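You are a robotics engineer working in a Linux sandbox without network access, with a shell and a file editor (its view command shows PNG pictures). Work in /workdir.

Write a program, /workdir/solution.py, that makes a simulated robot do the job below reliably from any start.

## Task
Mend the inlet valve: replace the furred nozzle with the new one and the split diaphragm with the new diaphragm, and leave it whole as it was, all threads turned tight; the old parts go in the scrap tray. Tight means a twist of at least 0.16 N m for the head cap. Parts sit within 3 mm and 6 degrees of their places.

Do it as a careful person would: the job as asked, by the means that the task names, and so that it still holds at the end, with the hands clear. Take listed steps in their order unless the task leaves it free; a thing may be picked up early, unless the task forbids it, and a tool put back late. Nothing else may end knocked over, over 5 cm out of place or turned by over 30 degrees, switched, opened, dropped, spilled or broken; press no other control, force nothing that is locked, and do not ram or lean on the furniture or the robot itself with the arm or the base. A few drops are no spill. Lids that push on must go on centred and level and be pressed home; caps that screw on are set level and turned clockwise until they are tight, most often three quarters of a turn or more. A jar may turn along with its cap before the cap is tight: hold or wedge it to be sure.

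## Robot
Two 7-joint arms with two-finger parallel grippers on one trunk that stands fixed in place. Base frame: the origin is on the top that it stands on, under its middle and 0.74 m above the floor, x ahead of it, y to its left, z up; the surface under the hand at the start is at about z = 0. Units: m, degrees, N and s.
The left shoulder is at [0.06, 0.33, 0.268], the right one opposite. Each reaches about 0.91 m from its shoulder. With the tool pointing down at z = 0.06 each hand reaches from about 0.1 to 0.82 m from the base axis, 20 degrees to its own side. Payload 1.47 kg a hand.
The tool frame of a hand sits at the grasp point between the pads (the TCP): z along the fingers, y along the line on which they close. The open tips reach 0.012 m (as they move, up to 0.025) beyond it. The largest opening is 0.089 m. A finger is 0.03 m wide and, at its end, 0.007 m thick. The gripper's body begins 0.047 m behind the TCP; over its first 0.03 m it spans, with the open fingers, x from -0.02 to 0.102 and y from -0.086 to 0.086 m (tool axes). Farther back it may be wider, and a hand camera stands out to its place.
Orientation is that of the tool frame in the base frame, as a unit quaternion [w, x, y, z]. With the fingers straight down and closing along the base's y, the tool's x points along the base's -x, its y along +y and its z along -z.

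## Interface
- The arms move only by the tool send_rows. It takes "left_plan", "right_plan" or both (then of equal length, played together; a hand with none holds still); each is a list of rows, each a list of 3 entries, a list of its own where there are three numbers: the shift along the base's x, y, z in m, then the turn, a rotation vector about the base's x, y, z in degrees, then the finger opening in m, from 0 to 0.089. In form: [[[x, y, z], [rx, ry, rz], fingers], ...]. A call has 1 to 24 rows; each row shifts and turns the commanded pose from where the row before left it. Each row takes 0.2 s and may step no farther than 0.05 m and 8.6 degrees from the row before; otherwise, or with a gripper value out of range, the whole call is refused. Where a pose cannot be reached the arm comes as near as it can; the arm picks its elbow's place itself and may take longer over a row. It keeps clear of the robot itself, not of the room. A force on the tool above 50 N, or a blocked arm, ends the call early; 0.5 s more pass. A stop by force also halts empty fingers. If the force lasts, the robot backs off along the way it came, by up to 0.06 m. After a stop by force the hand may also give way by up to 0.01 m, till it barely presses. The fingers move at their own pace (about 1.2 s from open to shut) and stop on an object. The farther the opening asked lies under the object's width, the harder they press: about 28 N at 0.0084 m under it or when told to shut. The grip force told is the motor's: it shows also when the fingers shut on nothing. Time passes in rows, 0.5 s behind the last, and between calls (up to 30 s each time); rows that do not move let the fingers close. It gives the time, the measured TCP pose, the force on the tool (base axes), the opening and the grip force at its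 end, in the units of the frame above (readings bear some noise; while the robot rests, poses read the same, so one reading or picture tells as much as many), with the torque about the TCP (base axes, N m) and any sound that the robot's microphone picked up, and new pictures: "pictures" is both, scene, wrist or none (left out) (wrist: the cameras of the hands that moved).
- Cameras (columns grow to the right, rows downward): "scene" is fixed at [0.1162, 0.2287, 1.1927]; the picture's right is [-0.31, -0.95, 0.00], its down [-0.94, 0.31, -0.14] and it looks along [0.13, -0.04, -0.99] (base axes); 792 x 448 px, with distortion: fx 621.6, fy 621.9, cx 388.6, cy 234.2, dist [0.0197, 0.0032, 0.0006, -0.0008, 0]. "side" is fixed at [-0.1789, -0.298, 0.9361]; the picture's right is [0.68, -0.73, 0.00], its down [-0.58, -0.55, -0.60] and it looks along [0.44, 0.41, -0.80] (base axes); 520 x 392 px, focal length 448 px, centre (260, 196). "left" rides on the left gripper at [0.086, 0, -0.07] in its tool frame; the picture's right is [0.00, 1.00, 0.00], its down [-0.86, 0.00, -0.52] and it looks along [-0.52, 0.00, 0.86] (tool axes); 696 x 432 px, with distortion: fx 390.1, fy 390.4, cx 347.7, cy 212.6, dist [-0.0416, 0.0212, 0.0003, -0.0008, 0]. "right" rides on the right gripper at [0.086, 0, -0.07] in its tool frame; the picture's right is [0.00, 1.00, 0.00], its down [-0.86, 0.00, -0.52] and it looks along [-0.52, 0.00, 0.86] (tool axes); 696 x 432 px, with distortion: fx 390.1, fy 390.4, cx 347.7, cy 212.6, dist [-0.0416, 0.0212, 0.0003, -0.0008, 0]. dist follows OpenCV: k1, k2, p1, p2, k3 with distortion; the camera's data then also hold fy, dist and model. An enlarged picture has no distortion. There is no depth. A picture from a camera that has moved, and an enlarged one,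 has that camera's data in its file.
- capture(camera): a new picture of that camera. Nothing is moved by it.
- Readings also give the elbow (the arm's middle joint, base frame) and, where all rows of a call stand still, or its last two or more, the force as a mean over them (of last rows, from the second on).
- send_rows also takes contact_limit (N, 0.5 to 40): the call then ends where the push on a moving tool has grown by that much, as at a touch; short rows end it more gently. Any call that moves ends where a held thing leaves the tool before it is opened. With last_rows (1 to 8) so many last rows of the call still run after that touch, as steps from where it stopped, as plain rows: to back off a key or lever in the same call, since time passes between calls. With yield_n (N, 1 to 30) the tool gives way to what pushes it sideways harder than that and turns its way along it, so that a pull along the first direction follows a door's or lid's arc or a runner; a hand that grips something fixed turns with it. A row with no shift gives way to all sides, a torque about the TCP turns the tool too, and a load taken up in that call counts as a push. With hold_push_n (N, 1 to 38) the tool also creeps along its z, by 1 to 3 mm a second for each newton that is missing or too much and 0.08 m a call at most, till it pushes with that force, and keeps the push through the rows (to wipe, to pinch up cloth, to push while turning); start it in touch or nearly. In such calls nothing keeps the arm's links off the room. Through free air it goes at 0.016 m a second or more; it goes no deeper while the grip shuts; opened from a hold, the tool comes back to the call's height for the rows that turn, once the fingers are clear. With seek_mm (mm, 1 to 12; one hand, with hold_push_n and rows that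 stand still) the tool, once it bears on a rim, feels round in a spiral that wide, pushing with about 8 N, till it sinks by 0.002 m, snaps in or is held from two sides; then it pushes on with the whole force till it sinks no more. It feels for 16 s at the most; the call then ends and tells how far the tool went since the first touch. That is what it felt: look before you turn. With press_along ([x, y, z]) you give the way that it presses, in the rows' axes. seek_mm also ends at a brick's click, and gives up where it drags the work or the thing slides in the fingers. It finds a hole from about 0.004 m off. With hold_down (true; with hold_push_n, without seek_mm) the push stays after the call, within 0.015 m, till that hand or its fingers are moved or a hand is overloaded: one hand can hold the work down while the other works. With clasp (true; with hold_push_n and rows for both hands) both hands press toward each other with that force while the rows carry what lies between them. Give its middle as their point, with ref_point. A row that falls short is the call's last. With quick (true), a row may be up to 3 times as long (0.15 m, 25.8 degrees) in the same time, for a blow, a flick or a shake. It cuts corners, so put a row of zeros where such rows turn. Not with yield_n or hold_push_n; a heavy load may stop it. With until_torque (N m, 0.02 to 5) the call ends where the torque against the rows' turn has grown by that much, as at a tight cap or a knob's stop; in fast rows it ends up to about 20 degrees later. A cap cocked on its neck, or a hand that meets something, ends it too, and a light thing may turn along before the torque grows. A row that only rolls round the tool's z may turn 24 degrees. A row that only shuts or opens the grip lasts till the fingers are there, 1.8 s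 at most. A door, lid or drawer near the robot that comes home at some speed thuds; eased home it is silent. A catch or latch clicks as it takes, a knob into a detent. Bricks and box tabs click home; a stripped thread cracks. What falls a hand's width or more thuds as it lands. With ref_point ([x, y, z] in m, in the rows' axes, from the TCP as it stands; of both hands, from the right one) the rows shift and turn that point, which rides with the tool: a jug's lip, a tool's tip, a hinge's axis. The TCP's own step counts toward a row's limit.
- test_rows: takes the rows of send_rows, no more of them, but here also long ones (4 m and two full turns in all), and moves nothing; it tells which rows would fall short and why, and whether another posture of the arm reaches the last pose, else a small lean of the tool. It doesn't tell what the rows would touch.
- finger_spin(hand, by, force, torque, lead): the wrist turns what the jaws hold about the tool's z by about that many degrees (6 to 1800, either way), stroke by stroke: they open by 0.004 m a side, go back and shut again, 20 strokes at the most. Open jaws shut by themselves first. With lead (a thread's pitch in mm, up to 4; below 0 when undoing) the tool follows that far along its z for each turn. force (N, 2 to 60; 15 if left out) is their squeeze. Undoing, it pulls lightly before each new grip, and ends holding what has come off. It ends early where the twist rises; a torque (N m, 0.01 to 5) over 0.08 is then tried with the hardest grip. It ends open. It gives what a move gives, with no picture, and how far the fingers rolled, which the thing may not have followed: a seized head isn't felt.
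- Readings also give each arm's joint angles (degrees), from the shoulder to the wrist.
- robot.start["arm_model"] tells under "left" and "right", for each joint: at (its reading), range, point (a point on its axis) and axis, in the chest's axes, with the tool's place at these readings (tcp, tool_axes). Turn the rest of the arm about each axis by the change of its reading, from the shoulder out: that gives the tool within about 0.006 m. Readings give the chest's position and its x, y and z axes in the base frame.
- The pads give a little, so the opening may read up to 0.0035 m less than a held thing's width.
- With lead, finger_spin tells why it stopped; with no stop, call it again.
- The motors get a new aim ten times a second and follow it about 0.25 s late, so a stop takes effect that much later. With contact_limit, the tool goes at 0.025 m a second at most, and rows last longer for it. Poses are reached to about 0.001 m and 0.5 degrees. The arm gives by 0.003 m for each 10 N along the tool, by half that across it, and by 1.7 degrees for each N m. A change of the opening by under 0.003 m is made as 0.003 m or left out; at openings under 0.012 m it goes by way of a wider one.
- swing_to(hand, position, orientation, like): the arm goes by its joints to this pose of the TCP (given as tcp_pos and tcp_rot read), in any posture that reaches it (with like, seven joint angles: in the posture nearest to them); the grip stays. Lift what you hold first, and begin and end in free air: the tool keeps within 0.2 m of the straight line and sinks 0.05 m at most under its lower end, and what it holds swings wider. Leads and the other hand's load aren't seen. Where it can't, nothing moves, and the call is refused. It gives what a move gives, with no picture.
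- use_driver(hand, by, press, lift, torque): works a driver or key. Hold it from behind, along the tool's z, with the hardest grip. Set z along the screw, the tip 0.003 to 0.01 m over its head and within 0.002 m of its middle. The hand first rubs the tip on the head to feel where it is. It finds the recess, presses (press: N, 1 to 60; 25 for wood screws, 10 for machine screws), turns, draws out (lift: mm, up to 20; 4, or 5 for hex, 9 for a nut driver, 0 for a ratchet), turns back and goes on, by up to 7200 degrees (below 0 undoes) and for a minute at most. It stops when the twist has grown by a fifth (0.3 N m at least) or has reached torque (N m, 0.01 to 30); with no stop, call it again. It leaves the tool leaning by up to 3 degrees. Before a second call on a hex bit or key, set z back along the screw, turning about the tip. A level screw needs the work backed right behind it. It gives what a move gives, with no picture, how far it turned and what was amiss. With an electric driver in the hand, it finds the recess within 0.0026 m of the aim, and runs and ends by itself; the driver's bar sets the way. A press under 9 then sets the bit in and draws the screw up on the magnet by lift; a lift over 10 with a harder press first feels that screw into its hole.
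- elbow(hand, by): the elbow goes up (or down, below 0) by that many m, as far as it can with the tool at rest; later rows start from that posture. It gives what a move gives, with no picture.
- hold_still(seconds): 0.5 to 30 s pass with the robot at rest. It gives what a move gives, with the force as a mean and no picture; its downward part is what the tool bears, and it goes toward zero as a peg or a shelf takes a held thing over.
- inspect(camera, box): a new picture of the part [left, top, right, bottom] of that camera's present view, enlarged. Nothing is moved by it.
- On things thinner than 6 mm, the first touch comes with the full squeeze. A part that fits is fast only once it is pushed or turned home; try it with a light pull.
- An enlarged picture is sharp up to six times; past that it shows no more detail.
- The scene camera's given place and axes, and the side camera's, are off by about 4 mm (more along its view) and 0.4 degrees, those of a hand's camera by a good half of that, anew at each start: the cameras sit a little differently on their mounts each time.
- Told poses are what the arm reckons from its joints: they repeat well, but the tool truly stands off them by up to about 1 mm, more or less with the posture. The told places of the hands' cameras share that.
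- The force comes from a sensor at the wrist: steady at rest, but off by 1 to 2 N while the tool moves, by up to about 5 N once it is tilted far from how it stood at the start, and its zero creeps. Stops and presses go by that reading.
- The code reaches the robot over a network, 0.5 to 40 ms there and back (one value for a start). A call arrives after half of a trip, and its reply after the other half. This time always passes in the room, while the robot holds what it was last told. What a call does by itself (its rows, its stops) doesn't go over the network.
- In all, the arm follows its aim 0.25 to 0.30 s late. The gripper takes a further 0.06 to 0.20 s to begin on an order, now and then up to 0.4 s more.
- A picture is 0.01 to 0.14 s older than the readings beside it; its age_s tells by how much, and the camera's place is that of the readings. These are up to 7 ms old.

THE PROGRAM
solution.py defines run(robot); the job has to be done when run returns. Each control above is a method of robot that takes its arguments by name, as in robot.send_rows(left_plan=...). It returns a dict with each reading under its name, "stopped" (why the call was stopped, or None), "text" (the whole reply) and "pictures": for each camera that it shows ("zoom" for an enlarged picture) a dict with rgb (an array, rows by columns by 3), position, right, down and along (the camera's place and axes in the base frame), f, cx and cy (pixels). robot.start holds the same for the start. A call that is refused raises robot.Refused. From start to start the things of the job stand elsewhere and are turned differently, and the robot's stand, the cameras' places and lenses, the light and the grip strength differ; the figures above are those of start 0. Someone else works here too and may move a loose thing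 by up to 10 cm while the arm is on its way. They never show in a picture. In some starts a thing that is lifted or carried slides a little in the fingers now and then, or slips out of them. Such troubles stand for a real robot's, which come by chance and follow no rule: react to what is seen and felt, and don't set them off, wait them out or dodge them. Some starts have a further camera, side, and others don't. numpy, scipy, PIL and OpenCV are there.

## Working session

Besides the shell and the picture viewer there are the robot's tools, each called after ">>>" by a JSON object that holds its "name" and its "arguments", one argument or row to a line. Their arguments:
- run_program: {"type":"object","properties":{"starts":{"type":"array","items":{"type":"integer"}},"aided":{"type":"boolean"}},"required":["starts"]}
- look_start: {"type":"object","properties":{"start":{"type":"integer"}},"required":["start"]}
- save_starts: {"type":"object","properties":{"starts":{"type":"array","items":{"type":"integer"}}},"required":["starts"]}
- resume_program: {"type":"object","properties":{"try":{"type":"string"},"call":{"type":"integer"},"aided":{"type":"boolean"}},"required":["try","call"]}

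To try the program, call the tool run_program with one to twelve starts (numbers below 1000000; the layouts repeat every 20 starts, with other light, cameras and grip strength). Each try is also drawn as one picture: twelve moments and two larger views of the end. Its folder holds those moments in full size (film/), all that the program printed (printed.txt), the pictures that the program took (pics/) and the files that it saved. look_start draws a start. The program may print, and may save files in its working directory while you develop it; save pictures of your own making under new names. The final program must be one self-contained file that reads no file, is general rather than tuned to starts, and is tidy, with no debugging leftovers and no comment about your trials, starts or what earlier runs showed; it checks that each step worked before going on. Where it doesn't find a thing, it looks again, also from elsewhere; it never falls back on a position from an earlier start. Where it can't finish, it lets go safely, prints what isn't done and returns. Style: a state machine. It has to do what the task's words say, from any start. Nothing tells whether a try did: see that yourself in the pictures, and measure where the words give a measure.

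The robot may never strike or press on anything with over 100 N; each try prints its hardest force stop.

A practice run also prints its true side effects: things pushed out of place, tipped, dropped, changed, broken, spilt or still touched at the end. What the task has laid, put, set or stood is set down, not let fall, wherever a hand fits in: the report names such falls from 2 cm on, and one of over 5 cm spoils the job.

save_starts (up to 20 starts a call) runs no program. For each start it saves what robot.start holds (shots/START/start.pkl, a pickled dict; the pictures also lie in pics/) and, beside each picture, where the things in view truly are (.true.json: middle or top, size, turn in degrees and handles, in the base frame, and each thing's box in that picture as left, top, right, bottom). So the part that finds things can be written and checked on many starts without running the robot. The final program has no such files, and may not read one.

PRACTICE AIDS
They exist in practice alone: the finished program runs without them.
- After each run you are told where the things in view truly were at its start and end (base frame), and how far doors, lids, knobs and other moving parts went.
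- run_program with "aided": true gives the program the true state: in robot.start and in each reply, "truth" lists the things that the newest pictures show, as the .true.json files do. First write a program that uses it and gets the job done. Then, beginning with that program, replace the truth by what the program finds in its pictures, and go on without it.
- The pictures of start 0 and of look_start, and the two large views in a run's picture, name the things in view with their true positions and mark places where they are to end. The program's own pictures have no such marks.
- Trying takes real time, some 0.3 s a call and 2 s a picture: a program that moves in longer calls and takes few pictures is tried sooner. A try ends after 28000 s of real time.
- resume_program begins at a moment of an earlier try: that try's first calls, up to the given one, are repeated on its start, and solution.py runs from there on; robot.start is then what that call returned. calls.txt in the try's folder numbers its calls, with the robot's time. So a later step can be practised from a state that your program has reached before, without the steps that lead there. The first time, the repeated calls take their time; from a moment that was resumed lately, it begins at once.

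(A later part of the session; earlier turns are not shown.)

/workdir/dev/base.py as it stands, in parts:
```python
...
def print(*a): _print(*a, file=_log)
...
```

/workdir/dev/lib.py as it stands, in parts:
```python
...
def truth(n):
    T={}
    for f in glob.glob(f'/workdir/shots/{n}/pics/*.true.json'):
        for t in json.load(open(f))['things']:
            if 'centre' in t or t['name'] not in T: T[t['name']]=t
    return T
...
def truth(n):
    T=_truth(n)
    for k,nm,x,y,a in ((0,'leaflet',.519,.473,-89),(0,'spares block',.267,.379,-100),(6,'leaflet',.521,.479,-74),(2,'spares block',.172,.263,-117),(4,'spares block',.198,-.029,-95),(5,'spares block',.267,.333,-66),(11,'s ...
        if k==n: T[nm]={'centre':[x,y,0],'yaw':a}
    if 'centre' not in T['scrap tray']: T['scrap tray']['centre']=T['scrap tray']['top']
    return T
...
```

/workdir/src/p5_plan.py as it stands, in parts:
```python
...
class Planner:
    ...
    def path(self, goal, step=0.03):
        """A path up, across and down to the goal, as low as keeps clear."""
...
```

```bash
cd /workdir; cat src/p5_plan.py; cat dev/lib.py
```

```text
# ------------------------------------------------------------------------------------------- planning

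HOVER = 50 * MM
STROKE = 45.0
TOUCHING = 1.4 * MM


class Places(NamedTuple):
    """Poses that a part may have, what each costs, and the direction in which it comes and goes."""
    poses: np.ndarray
    costs: object = 0.0
    way: np.ndarray = Z


def cheapest(guesses, extra, patience):
    """The index and cost of the best choice, where extra(index) is added to a guess but is slow to work out."""
    best, least, since = None, np.inf, 0
    for index in np.argsort(guesses):
        if guesses[index] >= least - 0.05 or since > (patience if best is not None else 12 * patience):
            break
        cost, since = guesses[index] + extra(index), since + 1
        if cost < least:
            best, least, since = index, cost, 0
    return best, least


@lru_cache(maxsize=None)
def grasps(part):
    """The tool's poses in a part's frame that give the pads enough of it, each with a cost."""
    found = []
    heights = np.linspace(*part.between, 41)
    pitches = [(pitch, 0) for pitch in range(-180, 180, 15)] if part.is_round else [(0, 0), (0, 180)]
    for (pitch, flip), ahead, deep in itertools.product(pitches, range(-15, 16, 3), np.arange(-3, 16, 1.5)):
        pose = (shift(z=heights.mean()) @ turn(Y, pitch) @ turn(Z, flip) @ turn(Y, 180)
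                @ shift(ahead * MM, 0, deep * MM - fingertip(part.width)))
        x, _, z = apply(inverse(pose), np.outer(heights, Z)).T
        inside = np.minimum(15 * MM - np.abs(x), fingertip(part.width) - MM - z)
        held = (inside > 0).mean() * np.ptp(heights)
        if held < 0.55 * part.enough or inside.max() < 3 * MM:
            continue
        if part.avoid and part.avoid.distance(apply(inverse(part.avoid.frame) @ pose, finger_points(part))).min() < MM:
            continue
        found.append((pose, 2 * max(1 - held / part.enough, 0) + 0.4 * max(1 - inside.max() / (7 * MM), 0)
                      + abs(ahead) / 60 + abs(deep) / 200 + flip / 180))
    return np.array([pose for pose, _ in found]), np.array([cost for _, cost in found])


@lru_cache(maxsize=None)
def finger_points(part):
    """Points on the fingers, both open for the part and shut on it."""
    return np.vstack([fingers(round(opening, 4)).skin(4.5 * MM) for opening in (part.opening, part.width)])


class Planner:
    """Chooses grips and paths that keep a hand clear of the table and of the things in a scene."""

    def __init__(self, hand, scene, banned=()):
        self.hand, self.arm, self.scene, self.banned = hand, hand.arm, scene, banned
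        self.solids = [(solid, inverse(pose @ solid.frame)) for shape, pose in scene for solid in shape.solids]
        hulls = [apply(pose, hull) for shape, pose in scene for hull in shape.hulls]
        self.lows, self.highs = np.array([h.min(0) for h in hulls]), np.array([h.max(0) for h in hulls])

    def clearance(self, points, enough=0.025):
        least = min(points[:, 2].min(), enough)
        near = ((self.lows < points.max(0) + enough) & (self.highs > points.min(0) - enough)).all(1)
        for k in np.flatnonzero(near):
            close = points[((points > self.lows[k] - enough) & (points < self.highs[k] + enough)).all(1)]
            if len(close):
                solid, back = self.solids[k]
                least = min(least, solid.distance(apply(back, close)).min())
        return least

    def room(self, pose, points):
        """The clearance of the hand at a pose; points are those of its fingers and its load."""
        palm = self.clearance(apply(pose, PALM.skin(14 * MM)), 0.03) - 5 * MM
        return palm if palm < 0 else min(palm, self.clearance(apply(pose, points)))

    def reaches(self, pose):
        if any(side == self.hand.side and apart(pose, bad) < 0.025 and length(turn_between(pose, bad)) < 20
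               for side, bad in self.banned):
            return False
        joints = self.arm.solve(pose)
        return joints is not None and self.clearance(self.arm.wrist(joints), 0.07) > 0.06

    def crowding(self, pose, part, way):
        """The cost of having the fingers round a part at this pose, and of getting there and away."""
        points = finger_points(part)
        if self.room(pose, points) < TOUCHING:
            return np.inf
        around = [backed(pose, d) for d in (8 * MM, 25 * MM, HOVER)] + [shift(*way * d) @ pose for d in (0.02, HOVER)]
        room = min(self.room(other, points) for other in around)
        if room < TOUCHING or not all(self.reaches(other) for other in (pose, around[2], around[4])):
            return np.inf
        return max(9 * MM - room, 0) / (5 * MM)

    def guesses(self, places, grasp, part):
        poses = places.poses @ grasp
        corners = fingers(round(part.width, 4)).hulls
        tips = np.vstack([corners[1], corners[len(corners) // 2 + 1]])
        lowest = (poses[:, 2, :3] @ tips.T).min(1) + poses[:, 2, 3]
        return np.where(lowest < TOUCHING, np.inf, self.arm.awkwardness(poses) + places.costs)

    def visit(self, places, grasp, part):
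        """The best of the places for a part that is held with this grasp, and its cost."""
        best, cost = cheapest(self.guesses(places, grasp, part),
                              lambda k: self.crowding(places.poses[k] @ grasp, part, places.way), 6)
        return (None if best is None else places.poses[best]), cost

    def pick(self, part, starts, goals):
        """The tool's pose for picking a part up so that it can be put in one of the goals, and the cost."""
        poses, costs = grasps(part)
        guesses = np.array([[self.guesses(places, pose, part).min() for places in (starts, goals)] for pose in poses])
        found = {}

        def extra(k):
            found[k], cost = self.visit(starts, poses[k], part)
            return cost if found[k] is None else cost + self.visit(goals, poses[k], part)[1] - guesses[k].sum()

        best, cost = cheapest(costs + guesses.sum(1), extra, 20)
        return (None if best is None else found[best] @ poses[best]), cost

    def twisting_grip(self, part, pose):
        """The tool's pose on the cap in the middle of a stroke, and the cost."""
        grasp = shift(z=part.between.mean() + fingertip(part.width) - 3 * MM) @ turn(Y, 180)
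        strokes = np.array([part.alike(pose) @ turn(Z, by) @ grasp for by in (0, -STROKE, STROKE)])
        best, cost = cheapest(self.arm.awkwardness(strokes).max(1),
                              lambda k: max(self.crowding(other, part, Z) for other in strokes[:, k]), 24)
        return (None if best is None else strokes[0, best]), cost

    def outlook(self, point, radius, earlier=()):
        """A pose from which the camera sees all round the point, and from another side than the earlier eyes."""
        poses = np.array([shift(*point) @ turn(Z, spin) @ turn(Y, 180 + lean) @ shift(-0.02 + 0.22 * height, 0, -height)
                          for spin in range(0, 360, 20) for lean in (0, -20, 20)
                          for height in np.array([0.11, 0.18, 0.28]) + radius])
        eyes = (poses @ self.hand.mount)[:, :3, 3]
        guesses = self.arm.awkwardness(poses) + 4 * np.linalg.norm(eyes - point, axis=1)
        for eye in earlier:
            guesses += np.maximum(50 - np.degrees(np.arccos(np.clip(unit(eyes - point) @ unit(eye - point), -1, 1))), 0) / 15
        probes = point + Round.circle(min(radius, 0.02), 0.004, 8)

        def extra(k):
            if self.room(poses[k], self.points()) < 0.02 or not self.reaches(poses[k]):
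                return np.inf
            return 4 * hidden(probes, eyes[k], self.scene).mean()

        best, cost = cheapest(guesses, extra, 25)
        return (None if best is None else poses[best]), cost

    def points(self):
        """Points on the fingers as they are, and on what they hold."""
        points = fingers(round(self.hand.width, 3)).skin(7 * MM)
        if self.hand.load:
            points = np.vstack([points, apply(self.hand.hold, self.hand.load.shape.skin(6 * MM))])
        return points

    def path(self, goal, step=0.03):
        """A path up, across and down to the goal, as low as keeps clear."""
        start, points = self.hand.aim, self.points()
        needed = min(0.018, self.room(start, points) - MM, self.room(goal, points) - MM)
        best, most = None, -np.inf
        for height in np.arange(max(start[2, 3], goal[2, 3]), max(start[2, 3], goal[2, 3], 0.5) + MM, 0.025):
            corners = [start] + [raised(pose, height - pose[2, 3]) for pose in (start, goal)] + [goal]
            legs = [(a, b) for a, b in zip(corners, corners[1:]) if not np.allclose(a, b)] or [(start, goal)]
            room = min(self.room(pose, points) for leg in legs for pose in self.arm.sweep(*leg, 0.015))
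            if room > most:
                best, most = legs, room
            if room >= needed:
                break
        if most < min(needed, 4 * MM):
            raise Trouble(f"no clear path for the {self.hand.side} hand")
        return [pose for leg in best for pose in self.arm.sweep(*leg, step)]
import sys, json, glob, pickle, time, os
import numpy as np, cv2
src=''.join(open(f).read() for f in sorted(glob.glob('/workdir/src/p[1-9]*.py')))
exec(compile(src,'solution','exec'),globals())
np.set_printoptions(precision=2,suppress=True,linewidth=170)
def pic(f):
    c=json.load(open(f[:-4]+'.json')); c['rgb']=cv2.imread(f)[:,:,::-1].copy(); return c
def load(run,n):
    return pic(glob.glob(f'/workdir/runs/{run}*/pics/{n:03d}_*.png')[0])
def draw(view,scene,sc=1.0,gamma=1.0,occ=None):
    im=(255*(view.rgb[:,:,::-1]/255.)**gamma).astype(np.uint8)
    im=cv2.resize(im,None,fx=sc,fy=sc,interpolation=cv2.INTER_CUBIC)
    for shape,pose in scene:
        m=apply(pose,shape.middle)
        try: p,_=shape.edges(apply(inverse(pose),view.eye),max(5/sc/view.scale(m),0.0002))
        except ValueError: continue
        p=apply(pose,p); ok=view.shows(p,scene if occ is None else occ)
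        for u,v in (view.project(p[ok])+0.5)*sc-0.5:
            cv2.circle(im,(int(u*16),int(v*16)),10,(0,255,0),-1,cv2.LINE_AA,4)
    return im
def mont(ims,cols,f='/tmp/a.png'):
    h=max(i.shape[0] for i in ims); w=max(i.shape[1] for i in ims)
    ims=[cv2.copyMakeBorder(i,0,h-i.shape[0],0,w-i.shape[1],0) for i in ims]
    while len(ims)%cols: ims.append(ims[0]*0)
    cv2.imwrite(f,np.vstack([np.hstack(ims[i:i+cols]) for i in range(0,len(ims),cols)]))
def rel(a,b):
    return np.r_[(b[:3,3]-a[:3,3])*1000,turn_between(a,b)]
def survey_dir(n): return f'/workdir/runs/{"011" if n<10 else "012"}_start{n}'
def truth(n):
    T={}
    for f in glob.glob(f'/workdir/shots/{n}/pics/*.true.json'):
        for t in json.load(open(f))['things']:
            if 'centre' in t or t['name'] not in T: T[t['name']]=t
    return T
NOM=shift(0.086,0,-0.070)@turn(Y,-31.13)@turn(Z,90)
TOLD={'left':shift(0.0857,0.0003,-0.0702)@turn(Y,-31.13)@turn(Z,90),'right':shift(0.0857,0.0003,-0.0707)@turn(Y,-31.13)@turn(Z,90)}
_m={}
def mount(n,h):
    if (n,h) not in _m:
        fs=sorted(glob.glob(f'{survey_dir(n)}/pics/*_{h}.png'))[:3]
        f=Fit(fingers(0.0888),np.eye(4),[View(pic(x),NOM) for x in fs],(8,8,8,.3,.3,.3))
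        _m[n,h]=inverse(f.pose)@NOM
    return _m[n,h]
def cview(p,n,h,g=None):
    tcp=View(p).pose@inverse(TOLD[h])
    v=View(p,tcp@mount(n,h),[] if g is None else [(fingers(g),tcp)]); v.tcp=tcp
    return v
def escore(view,shape,pose,scene,sig_mm):
    m=apply(pose,shape.middle); sc=view.scale(m)
    p,t=shape.edges(apply(inverse(pose),view.eye),max(4/sc,0.0005))
    if not len(p): return 0
    p,t=apply(pose,p),t@pose[:3,:3].T
    ok=view.shows(p,list(scene)+[(shape,pose)]); p,t=p[ok],t[ok]
    if len(p)<3: return 0
    px=view.project(p); a=unit(view.project(p+1e-4*t)-px); n=np.column_stack([-a[:,1],a[:,0]])
    d=np.column_stack([2*n[:,0]**2-1,2*n.prod(1)])
    s=max(0.8,sig_mm*MM*sc); o=np.arange(-np.ceil(3*s),np.ceil(3*s)+1)
    f=sample(view.edges,px[:,None]+o[:,None]*n[:,None])
    e=np.maximum(2*np.einsum('nmi,ni->nm',f,d)-np.hypot(f[...,0],f[...,1]),0)
    return (np.minimum((e*np.exp(-.5*(o/s)**2)).sum(1),0.8)-0.25).sum()
def tune(make,P,items,sweeps=((0.8,1.0),(0.4,0.4),(0.25,0.15)),slack=(2,2,2,.3,.3,.3),fixed=()):
    """items: list of [view,pose,scene]"""
    for sig,st in sweeps:
        for it in items:
            if slack: it[1]=Fit(make(**P),it[1],[it[0]],it[3] if len(it)>3 else slack,it[2]).pose
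        for k in P:
            if k in fixed: continue
            vals=P[k]+st*np.arange(-3,4)
            sc=[sum(escore(it[0],make(**{**P,k:x}),it[1],it[2],sig) for it in items) for x in vals]
            P[k]=round(float(vals[np.argmax(np.array(sc)-0.01*np.abs(np.arange(-3,4)))]),2)
        print(P,round(max(sc)),flush=True)
    return P
_truth=truth
def truth(n):
    T=_truth(n)
    for k,nm,x,y,a in ((0,'leaflet',.519,.473,-89),(0,'spares block',.267,.379,-100),(6,'leaflet',.521,.479,-74),(2,'spares block',.172,.263,-117),(4,'spares block',.198,-.029,-95),(5,'spares block',.267,.333,-66),(11,'spares block',.294,.161,-89),(12,'spares block',.305,.164,-81),(15,'spares block',.189,.075,-127),(16,'spares block',.233,.2,-63),(18,'spares block',.266,.246,-63)):
        if k==n: T[nm]={'centre':[x,y,0],'yaw':a}
    if 'centre' not in T['scrap tray']: T['scrap tray']['centre']=T['scrap tray']['top']
    return T
def tpose(t): return shift(*t['centre'][:2])@turn(Z,t['yaw'])
def sviews(n):
    out=[]
    for h in ('left','right'):
        for f in sorted(glob.glob(f'{survey_dir(n)}/pics/*_{h}.png'))[:3]: out.append(cview(pic(f),n,h,0.0888))
    return out

def tinted(vs):
    for grp in (vs[:len(vs)//2],vs[len(vs)//2:]):
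        t=np.median(np.vstack([v.tones[v.unscreened][::7] for v in grp]),0)[:2]
        for v in grp: v.tint=t
    return vs
```

```bash
cd /workdir; cat dev/base.py; cat dev/e9.py; cat dev/last.sh; cat dev/mont.py; cat dev/m2.py; ls dev runs; for f in dev/t1[0-3].py; do echo "## $f"; cat $f; done
```

```text
import numpy as np, cv2, json, pickle
from scipy.spatial.transform import Rotation as Rot

_log = open('log.txt', 'w', buffering=1)
_print = print
def print(*a): _print(*a, file=_log)
DOWN = np.array([[-1., 0, 0], [0, 1, 0], [0, 0, -1]])
def Rz(a): return Rot.from_euler('z', a, degrees=True).as_matrix()
def Ry(a): return Rot.from_euler('y', a, degrees=True).as_matrix()
def Rx(a): return Rot.from_euler('x', a, degrees=True).as_matrix()
def q2R(q): return Rot.from_quat([q[1], q[2], q[3], q[0]]).as_matrix()
def R2q(R):
    x, y, z, w = Rot.from_matrix(R).as_quat(); return [w, x, y, z]

class Bot:
    def __init__(s, robot):
        s.r = robot; s.last = robot.start
        s.g = {h: (0.089 if robot.start[h+'_grip_force'] < 1 else 0.0) for h in ('left', 'right')}
        s.cmd = {h: (s.pos(h), s.rot(h)) for h in ('left', 'right')}
        for h in ('left', 'right'):
            if robot.start[h+'_grip_force'] < 1: s.g[h] = min(0.089, robot.start[h+'_grip_width'])
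    def sync(s, h): s.cmd[h] = (s.pos(h), s.rot(h))
    def pos(s, h): return np.array(s.last[h+'_tcp_pos'])
    def rot(s, h): return q2R(s.last[h+'_tcp_rot'])
    def up(s, r):
        if 'left_tcp_pos' in r: s.last = r
        return r
    def show(s, h, tag=''):
        l = s.last
        e = Rot.from_matrix(s.rot(h) @ DOWN.T).as_euler('zyx', degrees=True)
        print(f"{tag:12s} t={l['time_s']} {h} p={l[h+'_tcp_pos']} d={np.round((s.pos(h)-s.cmd[h][0])*1000,1).tolist()} e={np.round(e,1).tolist()} F={l[h+'_ft_force']} T={l[h+'_torque']} w={l[h+'_grip_width']} gf={l[h+'_grip_force']} J={l[h+'_joint angles']} stop={l['stopped']}")
    def move(s, h, p=None, R=None, g=None, step=0.03, astep=8.0, **kw):
        p0, R0 = s.cmd[h]
        p = p0 if p is None else np.array(p, float)
        R = R0 if R is None else R
        if g is not None: s.g[h] = g
        rv = Rot.from_matrix(R @ R0.T).as_rotvec(degrees=True)
        n = max(1, int(np.ceil(max(np.linalg.norm(p-p0)/step, np.linalg.norm(rv)/astep))))
        rows = []; pc, Rc = p0.copy(), R0
        for i in range(1, n+1):
            dp = np.round(p0+(p-p0)*i/n-pc, 4)
            Ri = Rot.from_rotvec(rv*i/n, degrees=True).as_matrix() @ R0
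            dr = np.round(Rot.from_matrix(Ri @ Rc.T).as_rotvec(degrees=True), 1)
            pc = pc+dp; Rc = Rot.from_rotvec(dr, degrees=True).as_matrix() @ Rc
            rows.append([dp.tolist(), dr.tolist(), s.g[h]])
        for i in range(0, n, 24):
            r = s.up(s.r.send_rows(**{h+'_plan': rows[i:i+24]}, **kw))
            if r['stopped']: print('STOP', r['stopped']); s.sync(h); return r
        p, R = pc, Rc
        s.cmd[h] = (p, R)
        return r
    def grip(s, h, g):
        s.g[h] = g
        return s.up(s.r.send_rows(**{h+'_plan': [[[0,0,0],[0,0,0],g]]}))
    def cap(s, cam): return s.r.capture(camera=cam)['pictures'][cam]
    def zoom(s, cam, box): return s.r.inspect(camera=cam, box=[int(b) for b in box])['pictures']['zoom']

def project(c, P):
    d = np.atleast_2d(P) - c['position']
    x = d @ c['right'] / (d @ c['along']); y = d @ c['down'] / (d @ c['along'])
    if 'dist' in c:
        k1, k2, p1, p2, k3 = c['dist']; r2 = x*x+y*y; k = 1+k1*r2+k2*r2**2+k3*r2**3
        x, y = x*k+2*p1*x*y+p2*(r2+2*x*x), y*k+p1*(r2+2*y*y)+2*p2*x*y
    return np.stack([c['cx']+c['f']*x, c['cy']+c.get('fy', c['f'])*y], -1)

def truth(r, name):
    t = r['truth']
    t = t['things'] if isinstance(t, dict) else t
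    return [x for x in t if x['name'] == name]

def zoom_at(b, cam, P, half, c=None):
    c = c or b.cap(cam)
    u, v = project(c, P)[0]
    H, W = c['rgb'].shape[:2]
    hw, hh = half, half*H/W
    u = np.clip(u, hw, W-hw); v = np.clip(v, hh, H-hh)
    return b.zoom(cam, [u-hw, v-hh, u+hw, v+hh])

def tp(robot, h, *names):
    r = robot.capture(camera=h)
    for x in r['truth']:
        if not names or x['name'] in names: print('   T', x['name'], x.get('centre'), x['size'], x['yaw'], x.get('tilt'), x.get('foot_top_z'))
    return r['pictures'][h]
def run(robot):
    b = Bot(robot)
    for hh in ('left','right'):
        p=b.pos(hh); b.move(hh,[p[0],p[1],max(p[2],0.42)])
    def station(hh,az,r,z,lean,spin=0):
        sg = 1 if hh=='left' else -1
        th = -sg*az
        p = np.array([0.06,0.33*sg,0])+Rz(th)@[r,0,0]+[0,0,z]
        return p, Rz(th)@Ry(-lean)@Rz(180+spin)@DOWN
    def swing(hh,az,r,z,lean):
        p,R=station(hh,az,r,z,lean)
        b.up(robot.swing_to(hand=hh,position=p.tolist(),orientation=R2q(R),like=[az,-20,0,90,0,100,0])); b.cmd[hh]=(p,R); b.show(hh,'swing')
    def arc(hh,a,c):
        n=max(2,int(abs(a[0]-c[0])/25)+1)
        for i in range(1,n+1):
            q=np.array(a)+(np.array(c)-a)*i/n
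            b.move(hh,*station(hh,*q),step=0.045)
        b.show(hh,'arc')
    P=(-55,0.33,0.40,0)
    swing('left',*P); swing('right',*P)
    b.cap('scene')
    for hh in ('left','right'):
        S=[P,(0,0.38,0.38,25),(50,0.38,0.38,25)]
        arc(hh,S[0],S[1]); robot.hold_still(seconds=0.5); b.cap(hh)
        arc(hh,S[1],S[2]); robot.hold_still(seconds=0.5); b.cap(hh)
        if hh=='left': arc(hh,S[2],P)
    arc('right',S[2],(0,0.3,0.3,0))
    for g in (0.06,0.03):
        b.grip('right',g); b.up(robot.hold_still(seconds=0.5)); b.cap('right'); print('W',b.last['right_grip_width'])
#!/bin/bash
d=$(ls -d /workdir/runs/* | tail -1); echo $d
grep -v ^STOP $d/log.txt | sed 's/ J=.*stop=/ /; s/stopped in row/row/; s/(right hand).*//; s/(left hand).*//; s/ None$//' | cut -c1-${2:-170} | head -${1:-60}; ls $d/pics | grep png | sed 's/.png//' | tr '\n' ' '; tail -1 $d/calls.txt
import sys, cv2, numpy as np, glob
# usage: mont.py dir cols scale n1 n2 ...
d=sys.argv[1]; cols=int(sys.argv[2]); sc=float(sys.argv[3])
ims=[]
for n in sys.argv[4:]:
    f=sorted(glob.glob(f'{d}/{n}*.png')) or sorted(glob.glob(f'{d}/pics/{int(n):03d}_*.png'))
    im=cv2.imread(f[0]); im=cv2.resize(im,(int(696*sc),int(432*sc)),interpolation=cv2.INTER_AREA)
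    cv2.putText(im,f[0].split('/')[-1],(4,14),0,0.45,(0,255,255),1); ims.append(im)
while len(ims)%cols: ims.append(ims[0]*0)
cv2.imwrite('/tmp/a.png',np.vstack([np.hstack(ims[i:i+cols]) for i in range(0,len(ims),cols)]))
import sys, cv2, numpy as np, glob
# usage: m2.py cols scale glob1 glob2 ...
cols=int(sys.argv[1]); sc=float(sys.argv[2]); ims=[]
for g in sys.argv[3:]:
    for f in sorted(glob.glob(g)):
        im=cv2.resize(cv2.imread(f),(int(696*sc),int(432*sc)),interpolation=cv2.INTER_AREA)
        cv2.putText(im,f.replace('runs/','').replace('/pics','').replace('.png','')[-30:],(3,12),0,0.4,(0,255,255),1); ims.append(im)
while len(ims)%cols: ims.append(ims[0]*0)
cv2.imwrite('/tmp/a.png',np.vstack([np.hstack(ims[i:i+cols]) for i in range(0,len(ims),cols)]))
dev:
base.py
e1.py
e2.py
e3.py
e4.py
e5.py
e6.py
e7.py
e8.py
e9.py
f1.py
last.sh
lib.py
m2.py
meas.py
mont.py
t1.py
t10.py
t11.py
t12.py
t13.py
t2.py
t3.py
t4.py
t5.py
t6.py
t7.py
t8.py
t9.py

runs:
002_start0
003_start0
004_start0
005_start0
006_start0
007_start0
008_start0
009_start0
010_start1
010_start12
010_start15
010_start18
010_start22
010_start3
010_start5
010_start7
011_start0
011_start1
011_start2
011_start3
011_start4
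011_start5
011_start6
011_start7
011_start8
011_start9
012_start10
012_start11
012_start12
012_start13
012_start14
012_start15
012_start16
012_start17
012_start18
012_start19
## dev/t10.py
exec(open('/workdir/dev/lib.py').read())
TR=Shape(Round(48,(0,30)),Round(25,(30,600)),Box((0,82),(-25,25),(0,40)),*[Round(63,(0,10),at=(60,s*330)) for s in (-1,1)],*[Round(47,(10,200),at=(60,s*330)) for s in (-1,1)])
ims=[]
for f,c in (('011_start9/pics/006_scene',(350,380)),('012_start12/pics/006_scene',(260,230)),('012_start19/pics/006_scene',(250,340))):
    v=View(pic(f'runs/{f}.png')); im=draw(v,[(TR,np.eye(4))],3,0.6); u,w=(v.project(np.array([[0.02,0,0.05]]))[0]*3).astype(int)
    ims.append(im[max(w-280,0):w+280,max(u-300,0):u+300])
for n in (9,12):
    for h in ('left','right'):
        v=cview(pic(f'shots/{n}/pics/000_{h}.png'),n,h)
s=pickle.load(open('shots/9/start.pkl','rb'))
for n in range(20):
    if os.path.exists(f'shots/{n}/pics/000_side.png') and len(ims)<6:
        v=View(pic(f'shots/{n}/pics/000_side.png')); 
        if v.frames(np.array([[0.,0,0.05]]))[0]:
            im=draw(v,[(TR,np.eye(4))],4,0.6); u,w=(v.project(np.array([[0.02,0,0.05]]))[0]*4).astype(int); ims.append(im[max(w-280,0):w+280,max(u-300,0):u+300])
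mont(ims,3)
## dev/t11.py
exec(open('/workdir/dev/lib.py').read())
vs=[]
for n in range(20):
    for f in glob.glob(f'shots/{n}/pics/000_side.png')+glob.glob(survey_dir(n)+'/pics/*_scene.png')[:0]+sorted(glob.glob(survey_dir(n)+'/pics/*_scene.png'))[1:]:
        v=View(pic(f))
        if v.frames(np.array([[0.,0,0.1]]))[0]: vs.append(v)
best=[]
for z in range(80,200,10):
    for x in range(45,90,6):
        sh=Shape(Box((10,x),(-23,23),(z-14,z),drawn='x y'))
        best.append((sum(escore(v,sh,np.eye(4),[],3) for v in vs),z,x))
best.sort(reverse=True); print(len(vs),best[:8])
_,z,x=best[0]
TR=Shape(Round(50,(0,55)),Box((-90,x),(-23,23),(z-14,z)),Round(18,(0,500),frame=shift(z=z*MM)@turn(Y,-20)))
ims=[]
for v in vs[:18:2]:
    im=draw(v,[(TR,np.eye(4))],3,0.6); u,w=(v.project(np.array([[0.02,0,0.1]]))[0]*3).astype(int)
    ims.append(im[max(w-200,0):w+200,max(u-220,0):u+220])
mont(ims,3)
## dev/t12.py
exec(open('/workdir/dev/lib.py').read())
OUT={'valve':Box((-45,45),(-218,50),(0,6)),'scrap tray':Box((-74,74),(-54,54),(0,30)),'spares block':BLOCK.solids[0],'leaflet':LEAFLET.solids[0]}
for n in range(20):
    T=truth(n); T['valve']={'centre':T['head cap']['centre'],'yaw':0}; vs=tinted(sviews(n)); vs=[vs[i] for i in (1,2,4,5)]
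    row=[]
    for k,o in OUT.items():
        t=time.time(); ps=upright_places(o,vs,8); dt=time.time()-t
        if k in T:
            e=[rel(tpose(T[k]),p) for p in ps]; ok=[i for i,x in enumerate(e) if length(x[:2])<15 and abs(x[5])<8]
            row.append(f"{k[:8]} rank {ok[0]//2} {e[ok[0]][[0,1,5]].round(0)} {dt:.1f}s" if ok else f"{k} MISSED")
        else: row.append(f"{k[:8]}? {ps[0][:2,3].round(2)}")
    print(n,' | '.join(row),flush=True)
## dev/t13.py
exec(open('/workdir/dev/lib.py').read())
class R: pass
r=R(); r.start=pickle.load(open('shots/1/start.pkl','rb'))
H={h:Hand(r,h) for h in ('left','right')}
for h in H.values():
    t=time.time(); print(h.side,h.arm.solve(h.home),time.time()-t, h.arm.polar(h.home))
    p=h.arm.pose(20,.4,.1,60,10,-25); print(h.arm.polar(p),h.arm.solve(p),p[:3,2])
# coverage of survey stations
grid=np.array([[x,y,0.012] for x in np.arange(.07,.62,.02) for y in np.arange(-.55,.56,.02)])
grid=grid[(np.hypot(grid[:,0]-.06,abs(grid[:,1])-.33)>.09)&(np.hypot(grid[:,0],grid[:,1])>.09)]
scenes=[]
for n in (0,8,9,13,19,3):
    T=truth(n); V=shift(*T['head cap']['centre'][:2]); sc=[(WHOLE_VALVE,V),(ROBOT,np.eye(4))]
    if 'leaflet' in T: sc.append((LEAFLET,tpose(T['leaflet'])))
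    scenes.append(sc)
free=[]
for sc in scenes:
    ok=np.ones(len(grid),bool)
    for sh,p in sc:
        for so in sh.solids: ok&=so.distance(apply(inverse(p@so.frame),grid))>0.015
    if len(sc)>2: q=apply(inverse(sc[2][1]),grid); ok&=~((abs(q[:,0])<.23)&(q[:,1]>-.11))
    free.append(ok)
free=np.concatenate(free)
C={}
for az in (-20,0,20,40,60,75):
  for rad in (.22,.3,.38,.46):
    for z in (.46,):
      for lean in (10,25):
        for spin in (0,):
            cov=0
            good=True
            for h in H.values():
                p=h.arm.pose(az*h.arm.inward,rad,z,spin,0,-lean)
                if h.arm.solve(p) is None or Planner(h,[(ROBOT,np.eye(4))]).room(p,fingers(.06).skin(.01))<0.024: good=False; break
                v=View(h.lens,p@h.mount,[(fingers(0.06),p)])
                cov=cov+np.concatenate([v.shows(grid,sc) for sc in scenes]).astype(int)
            if good: C[az,rad,z,lean]=cov[free]
print(len(C))
import itertools
for k in (2,3):
    res=[]
    for c in itertools.combinations(C,k):
        s=sum(C[x] for x in c); res.append(((s>=1).mean()*3+(s>=2).mean(),(s>=1).mean(),(s>=2).mean(),c))
    res.sort(reverse=True)
    for x in res[:5]: print(x)
```

```bash
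cd /workdir; python3 - <<'E'
import sys; sys.path.insert(0,'dev')
from lib import *
for n in range(20):
    T=truth(n)
    print(n)
    for k in ('new nozzle','new diaphragm','scrap tray','spares block','leaflet','head cap'):
        t=T.get(k)
        if t: print('   ',k,np.round(t.get('centre',t.get('top')),3).tolist(),'yaw',t.get('yaw'),'tilt',t.get('tilt'),t.get('foot_top_z'))
E
```

```text
0
    new nozzle [0.488, 0.216, 0.014] yaw -126.0 tilt 0 [0.0, 0.027]
    new diaphragm [0.261, 0.242, 0.007] yaw 151.0 tilt 0 [0.0, 0.013]
    scrap tray [0.253, -0.18, 0.004] yaw -87.0 tilt None None
    spares block [0.267, 0.379, 0.0] yaw -100 tilt None None
    leaflet [0.519, 0.473, 0.0] yaw -89 tilt None None
    head cap [0.33, 0.175, 0.141] yaw -90.0 tilt 0 [0.112, 0.171]
1
    new nozzle [0.383, 0.048, 0.014] yaw 74.0 tilt 0 [0.0, 0.027]
    new diaphragm [0.263, 0.045, 0.007] yaw -54.0 tilt 0 [0.0, 0.013]
    scrap tray [0.197, -0.349, 0.004] yaw -108.0 tilt None None
    leaflet [0.531, 0.16, 0.133] yaw -90.0 tilt 0 [0.0, 0.265]
    head cap [0.28, -0.025, 0.141] yaw -90.0 tilt 0 [0.112, 0.171]
2
    new nozzle [0.34, 0.242, 0.014] yaw 163.0 tilt 0 [0.0, 0.027]
    new diaphragm [0.337, 0.122, 0.011] yaw 99.0 tilt 17 [-0.001, 0.023]
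    scrap tray [0.247, -0.258, 0.015] yaw -81.0 tilt 0 [0.0, 0.03]
    spares block [0.172, 0.263, 0.0] yaw -117 tilt None None
    leaflet [0.576, 0.427, 0.133] yaw -84.0 tilt 0 [0.0, 0.265]
    head cap [0.28, 0.125, 0.141] yaw -90.0 tilt 0 [0.112, 0.171]
3
    new nozzle [0.432, -0.035, 0.014] yaw -51.0 tilt 0 [0.0, 0.027]
    new diaphragm [0.254, -0.015, 0.007] yaw -65.0 tilt 0 [0.0, 0.013]
    scrap tray [0.397, -0.235, 0.015] yaw -55.0 tilt 0 [0.0, 0.03]
    leaflet [0.593, 0.243, 0.133] yaw -96.0 tilt 0 [0.0, 0.265]
    head cap [0.33, 0.075, 0.141] yaw -90.0 tilt 0 [0.112, 0.171]
4
    new nozzle [0.454, -0.153, 0.014] yaw -139.0 tilt 0 [0.0, 0.027]
    new diaphragm [0.386, 0.153, 0.007] yaw 53.0 tilt 0 [0.0, 0.013]
    scrap tray [0.247, -0.447, 0.015] yaw -55.0 tilt 0 [0.0, 0.03]
    spares block [0.198, -0.029, 0.0] yaw -95 tilt None None
    leaflet [0.61, 0.153, 0.133] yaw -93.0 tilt 0 [0.0, 0.265]
    head cap [0.33, -0.075, 0.141] yaw -90.0 tilt 0 [0.112, 0.171]
5
    new nozzle [0.251, 0.089, 0.014] yaw 165.0 tilt 0 [0.0, 0.027]
    new diaphragm [0.416, 0.256, 0.007] yaw 127.0 tilt 0 [0.0, 0.013]
    scrap tray [0.242, -0.195, 0.015] yaw -125.0 tilt 0 [0.0, 0.03]
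    spares block [0.267, 0.333, 0.0] yaw -66 tilt None None
    leaflet [0.64, 0.431, 0.133] yaw -94.0 tilt 0 [0.0, 0.265]
    head cap [0.33, 0.175, 0.141] yaw -90.0 tilt 0 [0.112, 0.171]
6
    new nozzle [0.193, 0.054, 0.014] yaw 110.0 tilt 0 [0.0, 0.027]
    new diaphragm [0.267, 0.128, 0.007] yaw 75.0 tilt 0 [0.0, 0.013]
    scrap tray [0.45, -0.175, 0.004] yaw -98.0 tilt None None
    leaflet [0.521, 0.479, 0.0] yaw -74 tilt None None
    head cap [0.33, 0.175, 0.141] yaw -90.0 tilt 0 [0.112, 0.171]
7
    new nozzle [0.51, 0.004, 0.014] yaw 95.0 tilt 0 [0.0, 0.027]
    new diaphragm [0.212, 0.272, 0.015] yaw -88.0 tilt 38 [-0.004, 0.034]
    scrap tray [0.233, -0.29, 0.015] yaw -81.0 tilt 0 [0.0, 0.03]
    head cap [0.33, 0.075, 0.141] yaw -90.0 tilt 0 [0.112, 0.171]
8
    new nozzle [0.165, 0.222, 0.014] yaw 88.0 tilt 0 [0.0, 0.027]
    new diaphragm [0.081, 0.193, 0.007] yaw -164.0 tilt 0 [0.0, 0.013]
    scrap tray [0.201, -0.351, 0.015] yaw -82.0 tilt 0 [0.0, 0.03]
    leaflet [0.422, 0.221, 0.133] yaw -70.0 tilt 0 [0.0, 0.265]
    head cap [0.18, -0.025, 0.141] yaw -90.0 tilt 0 [0.112, 0.171]
9
    new nozzle [0.105, -0.006, 0.014] yaw 78.0 tilt 0 [0.0, 0.027]
    new diaphragm [0.143, -0.162, 0.007] yaw 126.0 tilt 0 [0.0, 0.013]
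    scrap tray [0.316, -0.355, 0.015] yaw -100.0 tilt 0 [0.0, 0.03]
    leaflet [0.533, 0.168, 0.133] yaw -91.0 tilt 0 [0.0, 0.265]
    head cap [0.23, -0.025, 0.141] yaw -90.0 tilt 0 [0.112, 0.171]
10
    new nozzle [0.191, 0.203, 0.014] yaw 0.0 tilt 0 [0.0, 0.027]
    new diaphragm [0.404, 0.104, 0.007] yaw 118.0 tilt 0 [0.0, 0.013]
    scrap tray [0.181, -0.096, 0.004] yaw -67.0 tilt None None
    head cap [0.33, 0.175, 0.141] yaw -90.0 tilt 0 [0.112, 0.171]
11
    new nozzle [0.346, -0.074, 0.008] yaw 90.0 tilt 90 [-0.002, 0.017]
    new diaphragm [0.174, -0.086, 0.007] yaw 53.0 tilt 0 [0.0, 0.013]
    scrap tray [0.231, -0.282, 0.015] yaw -89.0 tilt 0 [0.0, 0.03]
    spares block [0.294, 0.161, 0.0] yaw -89 tilt None None
    leaflet [0.549, 0.239, 0.133] yaw -89.0 tilt 0 [0.0, 0.265]
    head cap [0.28, 0.025, 0.141] yaw -90.0 tilt 0 [0.112, 0.171]
12
    new nozzle [0.39, 0.156, 0.014] yaw -56.0 tilt 0 [0.0, 0.027]
    new diaphragm [0.325, 0.262, 0.007] yaw 57.0 tilt 0 [0.0, 0.013]
    scrap tray [0.245, -0.323, 0.015] yaw -64.0 tilt 0 [0.0, 0.03]
    spares block [0.305, 0.164, 0.0] yaw -81 tilt None None
    leaflet [0.604, 0.179, 0.133] yaw -74.0 tilt 0 [0.0, 0.265]
    head cap [0.33, -0.025, 0.141] yaw -90.0 tilt 0 [0.112, 0.171]
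13
    new nozzle [0.17, 0.235, 0.014] yaw 127.0 tilt 0 [0.0, 0.027]
    new diaphragm [0.276, 0.351, 0.007] yaw -123.0 tilt 0 [0.0, 0.013]
    scrap tray [0.15, -0.177, 0.004] yaw -98.0 tilt None None
    leaflet [0.51, 0.272, 0.133] yaw -104.0 tilt 0 [0.0, 0.265]
    head cap [0.23, 0.125, 0.141] yaw -90.0 tilt 0 [0.112, 0.171]
14
    new nozzle [0.253, 0.295, 0.014] yaw -1.0 tilt 0 [0.0, 0.027]
    new diaphragm [0.322, 0.289, 0.007] yaw -84.0 tilt 0 [0.0, 0.013]
    scrap tray [0.38, -0.358, 0.004] yaw -113.0 tilt None None
    leaflet [0.52, 0.212, 0.133] yaw -92.0 tilt 0 [0.0, 0.265]
    head cap [0.28, 0.025, 0.141] yaw -90.0 tilt 0 [0.112, 0.171]
15
    new nozzle [0.379, 0.112, 0.014] yaw 91.0 tilt 0 [0.0, 0.027]
    new diaphragm [0.393, 0.244, 0.007] yaw -108.0 tilt 0 [0.0, 0.013]
    scrap tray [0.318, -0.342, 0.015] yaw -77.0 tilt 0 [0.0, 0.03]
    spares block [0.189, 0.075, 0.0] yaw -127 tilt None None
    leaflet [0.608, 0.156, 0.133] yaw -74.0 tilt 0 [0.0, 0.265]
    head cap [0.33, 0.025, 0.141] yaw -90.0 tilt 0 [0.112, 0.171]
16
    new nozzle [0.262, 0.3, 0.014] yaw -91.0 tilt 0 [0.0, 0.027]
    new diaphragm [0.341, 0.244, 0.007] yaw -128.0 tilt 0 [0.0, 0.013]
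    scrap tray [0.217, -0.304, 0.015] yaw -117.0 tilt 0 [0.0, 0.03]
    spares block [0.233, 0.2, 0.0] yaw -63 tilt None None
    leaflet [0.542, 0.215, 0.133] yaw -110.0 tilt 0 [0.0, 0.265]
    head cap [0.28, 0.025, 0.141] yaw -90.0 tilt 0 [0.112, 0.171]
17
    new nozzle [0.134, 0.126, 0.014] yaw -147.0 tilt 0 [0.0, 0.027]
    new diaphragm [0.301, 0.294, 0.007] yaw 46.0 tilt 0 [0.0, 0.013]
    scrap tray [0.201, -0.323, 0.015] yaw -100.0 tilt 0 [0.0, 0.03]
    leaflet [0.586, 0.215, 0.133] yaw -84.0 tilt 0 [0.0, 0.265]
    head cap [0.28, 0.025, 0.141] yaw -90.0 tilt 0 [0.112, 0.171]
18
    new nozzle [0.37, 0.326, 0.014] yaw 31.0 tilt 0 [0.0, 0.027]
    new diaphragm [0.285, 0.27, 0.025] yaw 18.0 tilt 0 [0.018, 0.031]
    scrap tray [0.253, -0.196, 0.004] yaw -127.0 tilt None None
    spares block [0.266, 0.246, 0.0] yaw -63 tilt None None
    leaflet [0.58, 0.381, 0.133] yaw -75.0 tilt 0 [0.0, 0.265]
    head cap [0.33, 0.125, 0.141] yaw -90.0 tilt 0 [0.112, 0.171]
19
    new nozzle [0.306, 0.115, 0.014] yaw -74.0 tilt 0 [0.0, 0.027]
    new diaphragm [0.133, 0.028, 0.016] yaw 163.0 tilt 47 [-0.002, 0.034]
    scrap tray [0.221, -0.437, 0.015] yaw -79.0 tilt 0 [0.0, 0.03]
    leaflet [0.552, 0.083, 0.133] yaw -91.0 tilt 0 [0.0, 0.265]
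    head cap [0.23, -0.075, 0.141] yaw -90.0 tilt 0 [0.112, 0.171]
```

View /workdir/start0/pics/000_side.png

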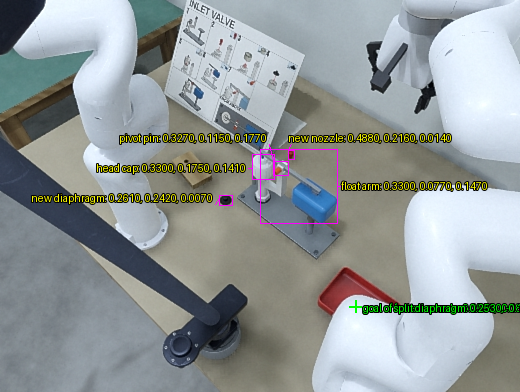

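```bash
cd /workdir; for r in 002 003 004 005 006 007 008 009; do echo $r $(ls runs/${r}_start0/pics | grep png | sed 's/.png//' | tr '\n' ' '); done; cat dev/e5.py | head -70
```

```text
002 000_left 000_right 000_scene 000_side 001_zoom 002_zoom 003_zoom 004_zoom 009_left 010_zoom 011_zoom 012_zoom 013_zoom 016_left 019_left 021_left
003 000_left 000_right 000_scene 000_side 005_left 006_zoom 007_zoom 013_right 018_right 023_right 028_right 033_right 038_right 042_right 047_right 052_right 053_zoom 055_right 056_zoom 060_right 061_zoom 062_right 063_zoom 068_right 069_zoom 071_right 072_zoom
004 000_left 000_right 000_scene 000_side 007_left 009_left 012_left 014_left 018_left 023_right 025_right 035_right 036_zoom 038_right 039_zoom 045_right 047_right 051_right 053_right 057_right 064_right 067_right 068_zoom
005 073_right 081_right 089_right 098_right 107_right
006 077_right 086_right 095_right 103_right 112_right 120_right 129_right 137_right 145_right 153_right 161_right 169_right 176_right 184_right 192_right 200_right 205_right 213_right 214_zoom 216_right 217_zoom
007 225_right 226_zoom 233_right 240_right 246_right 247_zoom 249_right 250_zoom 254_right 255_zoom 257_right 258_zoom 268_right 270_right 271_zoom 273_right 274_zoom
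008 291_right 292_zoom 296_right 299_right 302_right 311_right 314_right 322_right 326_right 335_right 338_right 343_right 348_right 354_right 359_right 365_right 370_right 375_right 381_right 386_right 391_right 397_right 402_right 407_right 413_right 418_right
009 424_right 435_right 438_right 446_right 449_right 452_right 459_right 460_zoom 463_right 467_right
def run(robot):
    b = Bot(robot); h='right'
    A=[0.33,0.175]
    b.move(h,A+[0.19],DOWN,g=0.028)
    b.move(h,A+[0.171]); b.show(h)
    b.grip(h,0.004); b.show(h,'grip dia')
    b.move(h,A+[0.178],step=0.002); b.show(h,'lift')
    b.move(h,A+[0.22]); b.show(h,'lift')
    c=tp(robot,h,'split diaphragm','seat ring'); zoom_at(b,h,A+[0.14],70,c)
    b.move(h,[0.253,-0.18,0.22])
    b.move(h,[0.253,-0.18,0.05])
    b.move(h,[0.253,-0.18,0.025],step=0.001,contact_limit=2); b.show(h,'in tray')
    b.grip(h,0.028)
    b.move(h,[0.253,-0.18,0.22]); tp(robot,h,'split diaphragm')
    b.move(h,A+[0.22],Rz(-90)@DOWN,g=0.054)
    b.move(h,A+[0.153]); b.show(h)
    b.grip(h,0.03); b.show(h,'grip ring')
    b.move(h,A+[0.16],step=0.002); b.show(h,'lift')
    b.move(h,A+[0.22]); b.show(h,'lift')
    c=tp(robot,h,'furred nozzle','seat ring')
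    b.move(h,[0.42,0.15,0.22]); 
    b.move(h,[0.42,0.15,0.045]); 
    b.move(h,[0.42,0.15,0.02],step=0.001,contact_limit=2); b.show(h,'ring down')
    b.grip(h,0.054)
    b.move(h,[0.42,0.15,0.06]); 
    c=tp(robot,h,'seat ring'); zoom_at(b,h,[0.42,0.15,0.015],110,c)
    b.move(h,[0.42,0.09,0.06]); 
    c=b.cap(h); zoom_at(b,h,[0.42,0.15,0.015],110,c)
    b.move(h,[0.42,0.15,0.22]); 
    b.move(h,A+[0.22],DOWN)
    c=tp(robot,h); zoom_at(b,h,[0.33,0.175,0.125],70,c)
    b.move(h,[0.27,0.175,0.15],Ry(-40)@DOWN)
    c=b.cap(h); zoom_at(b,h,[0.33,0.175,0.128],100,c)
    b.move(h,A+[0.22],DOWN,g=0.03)
    b.move(h,A+[0.155]); b.show(h)
    b.grip(h,0.004); b.show(h,'grip noz')
    for dz in (2,4,6,8,12,20):
        b.move(h,A+[0.155+dz*0.001],step=0.002); b.show(h,'lift')
    tp(robot,h,'furred nozzle')
    b.move(h,A+[0.21])
    c=tp(robot,h,'furred nozzle'); zoom_at(b,h,b.pos(h)-[0,0,0.025],100,c)
    b.move(h,[0.36,0.175,0.18])
    c=b.cap(h); zoom_at(b,h,[0.33,0.175,0.122],130,c)
    b.move(h,A+[0.22])
```

```bash
cd /workdir; python3 dev/m2.py 4 0.5 'runs/005_start0/pics/*.png' ; python3 -c "
import cv2; print(cv2.imread('/tmp/a.png').shape)"
```

```text
(432, 1392, 3)
```

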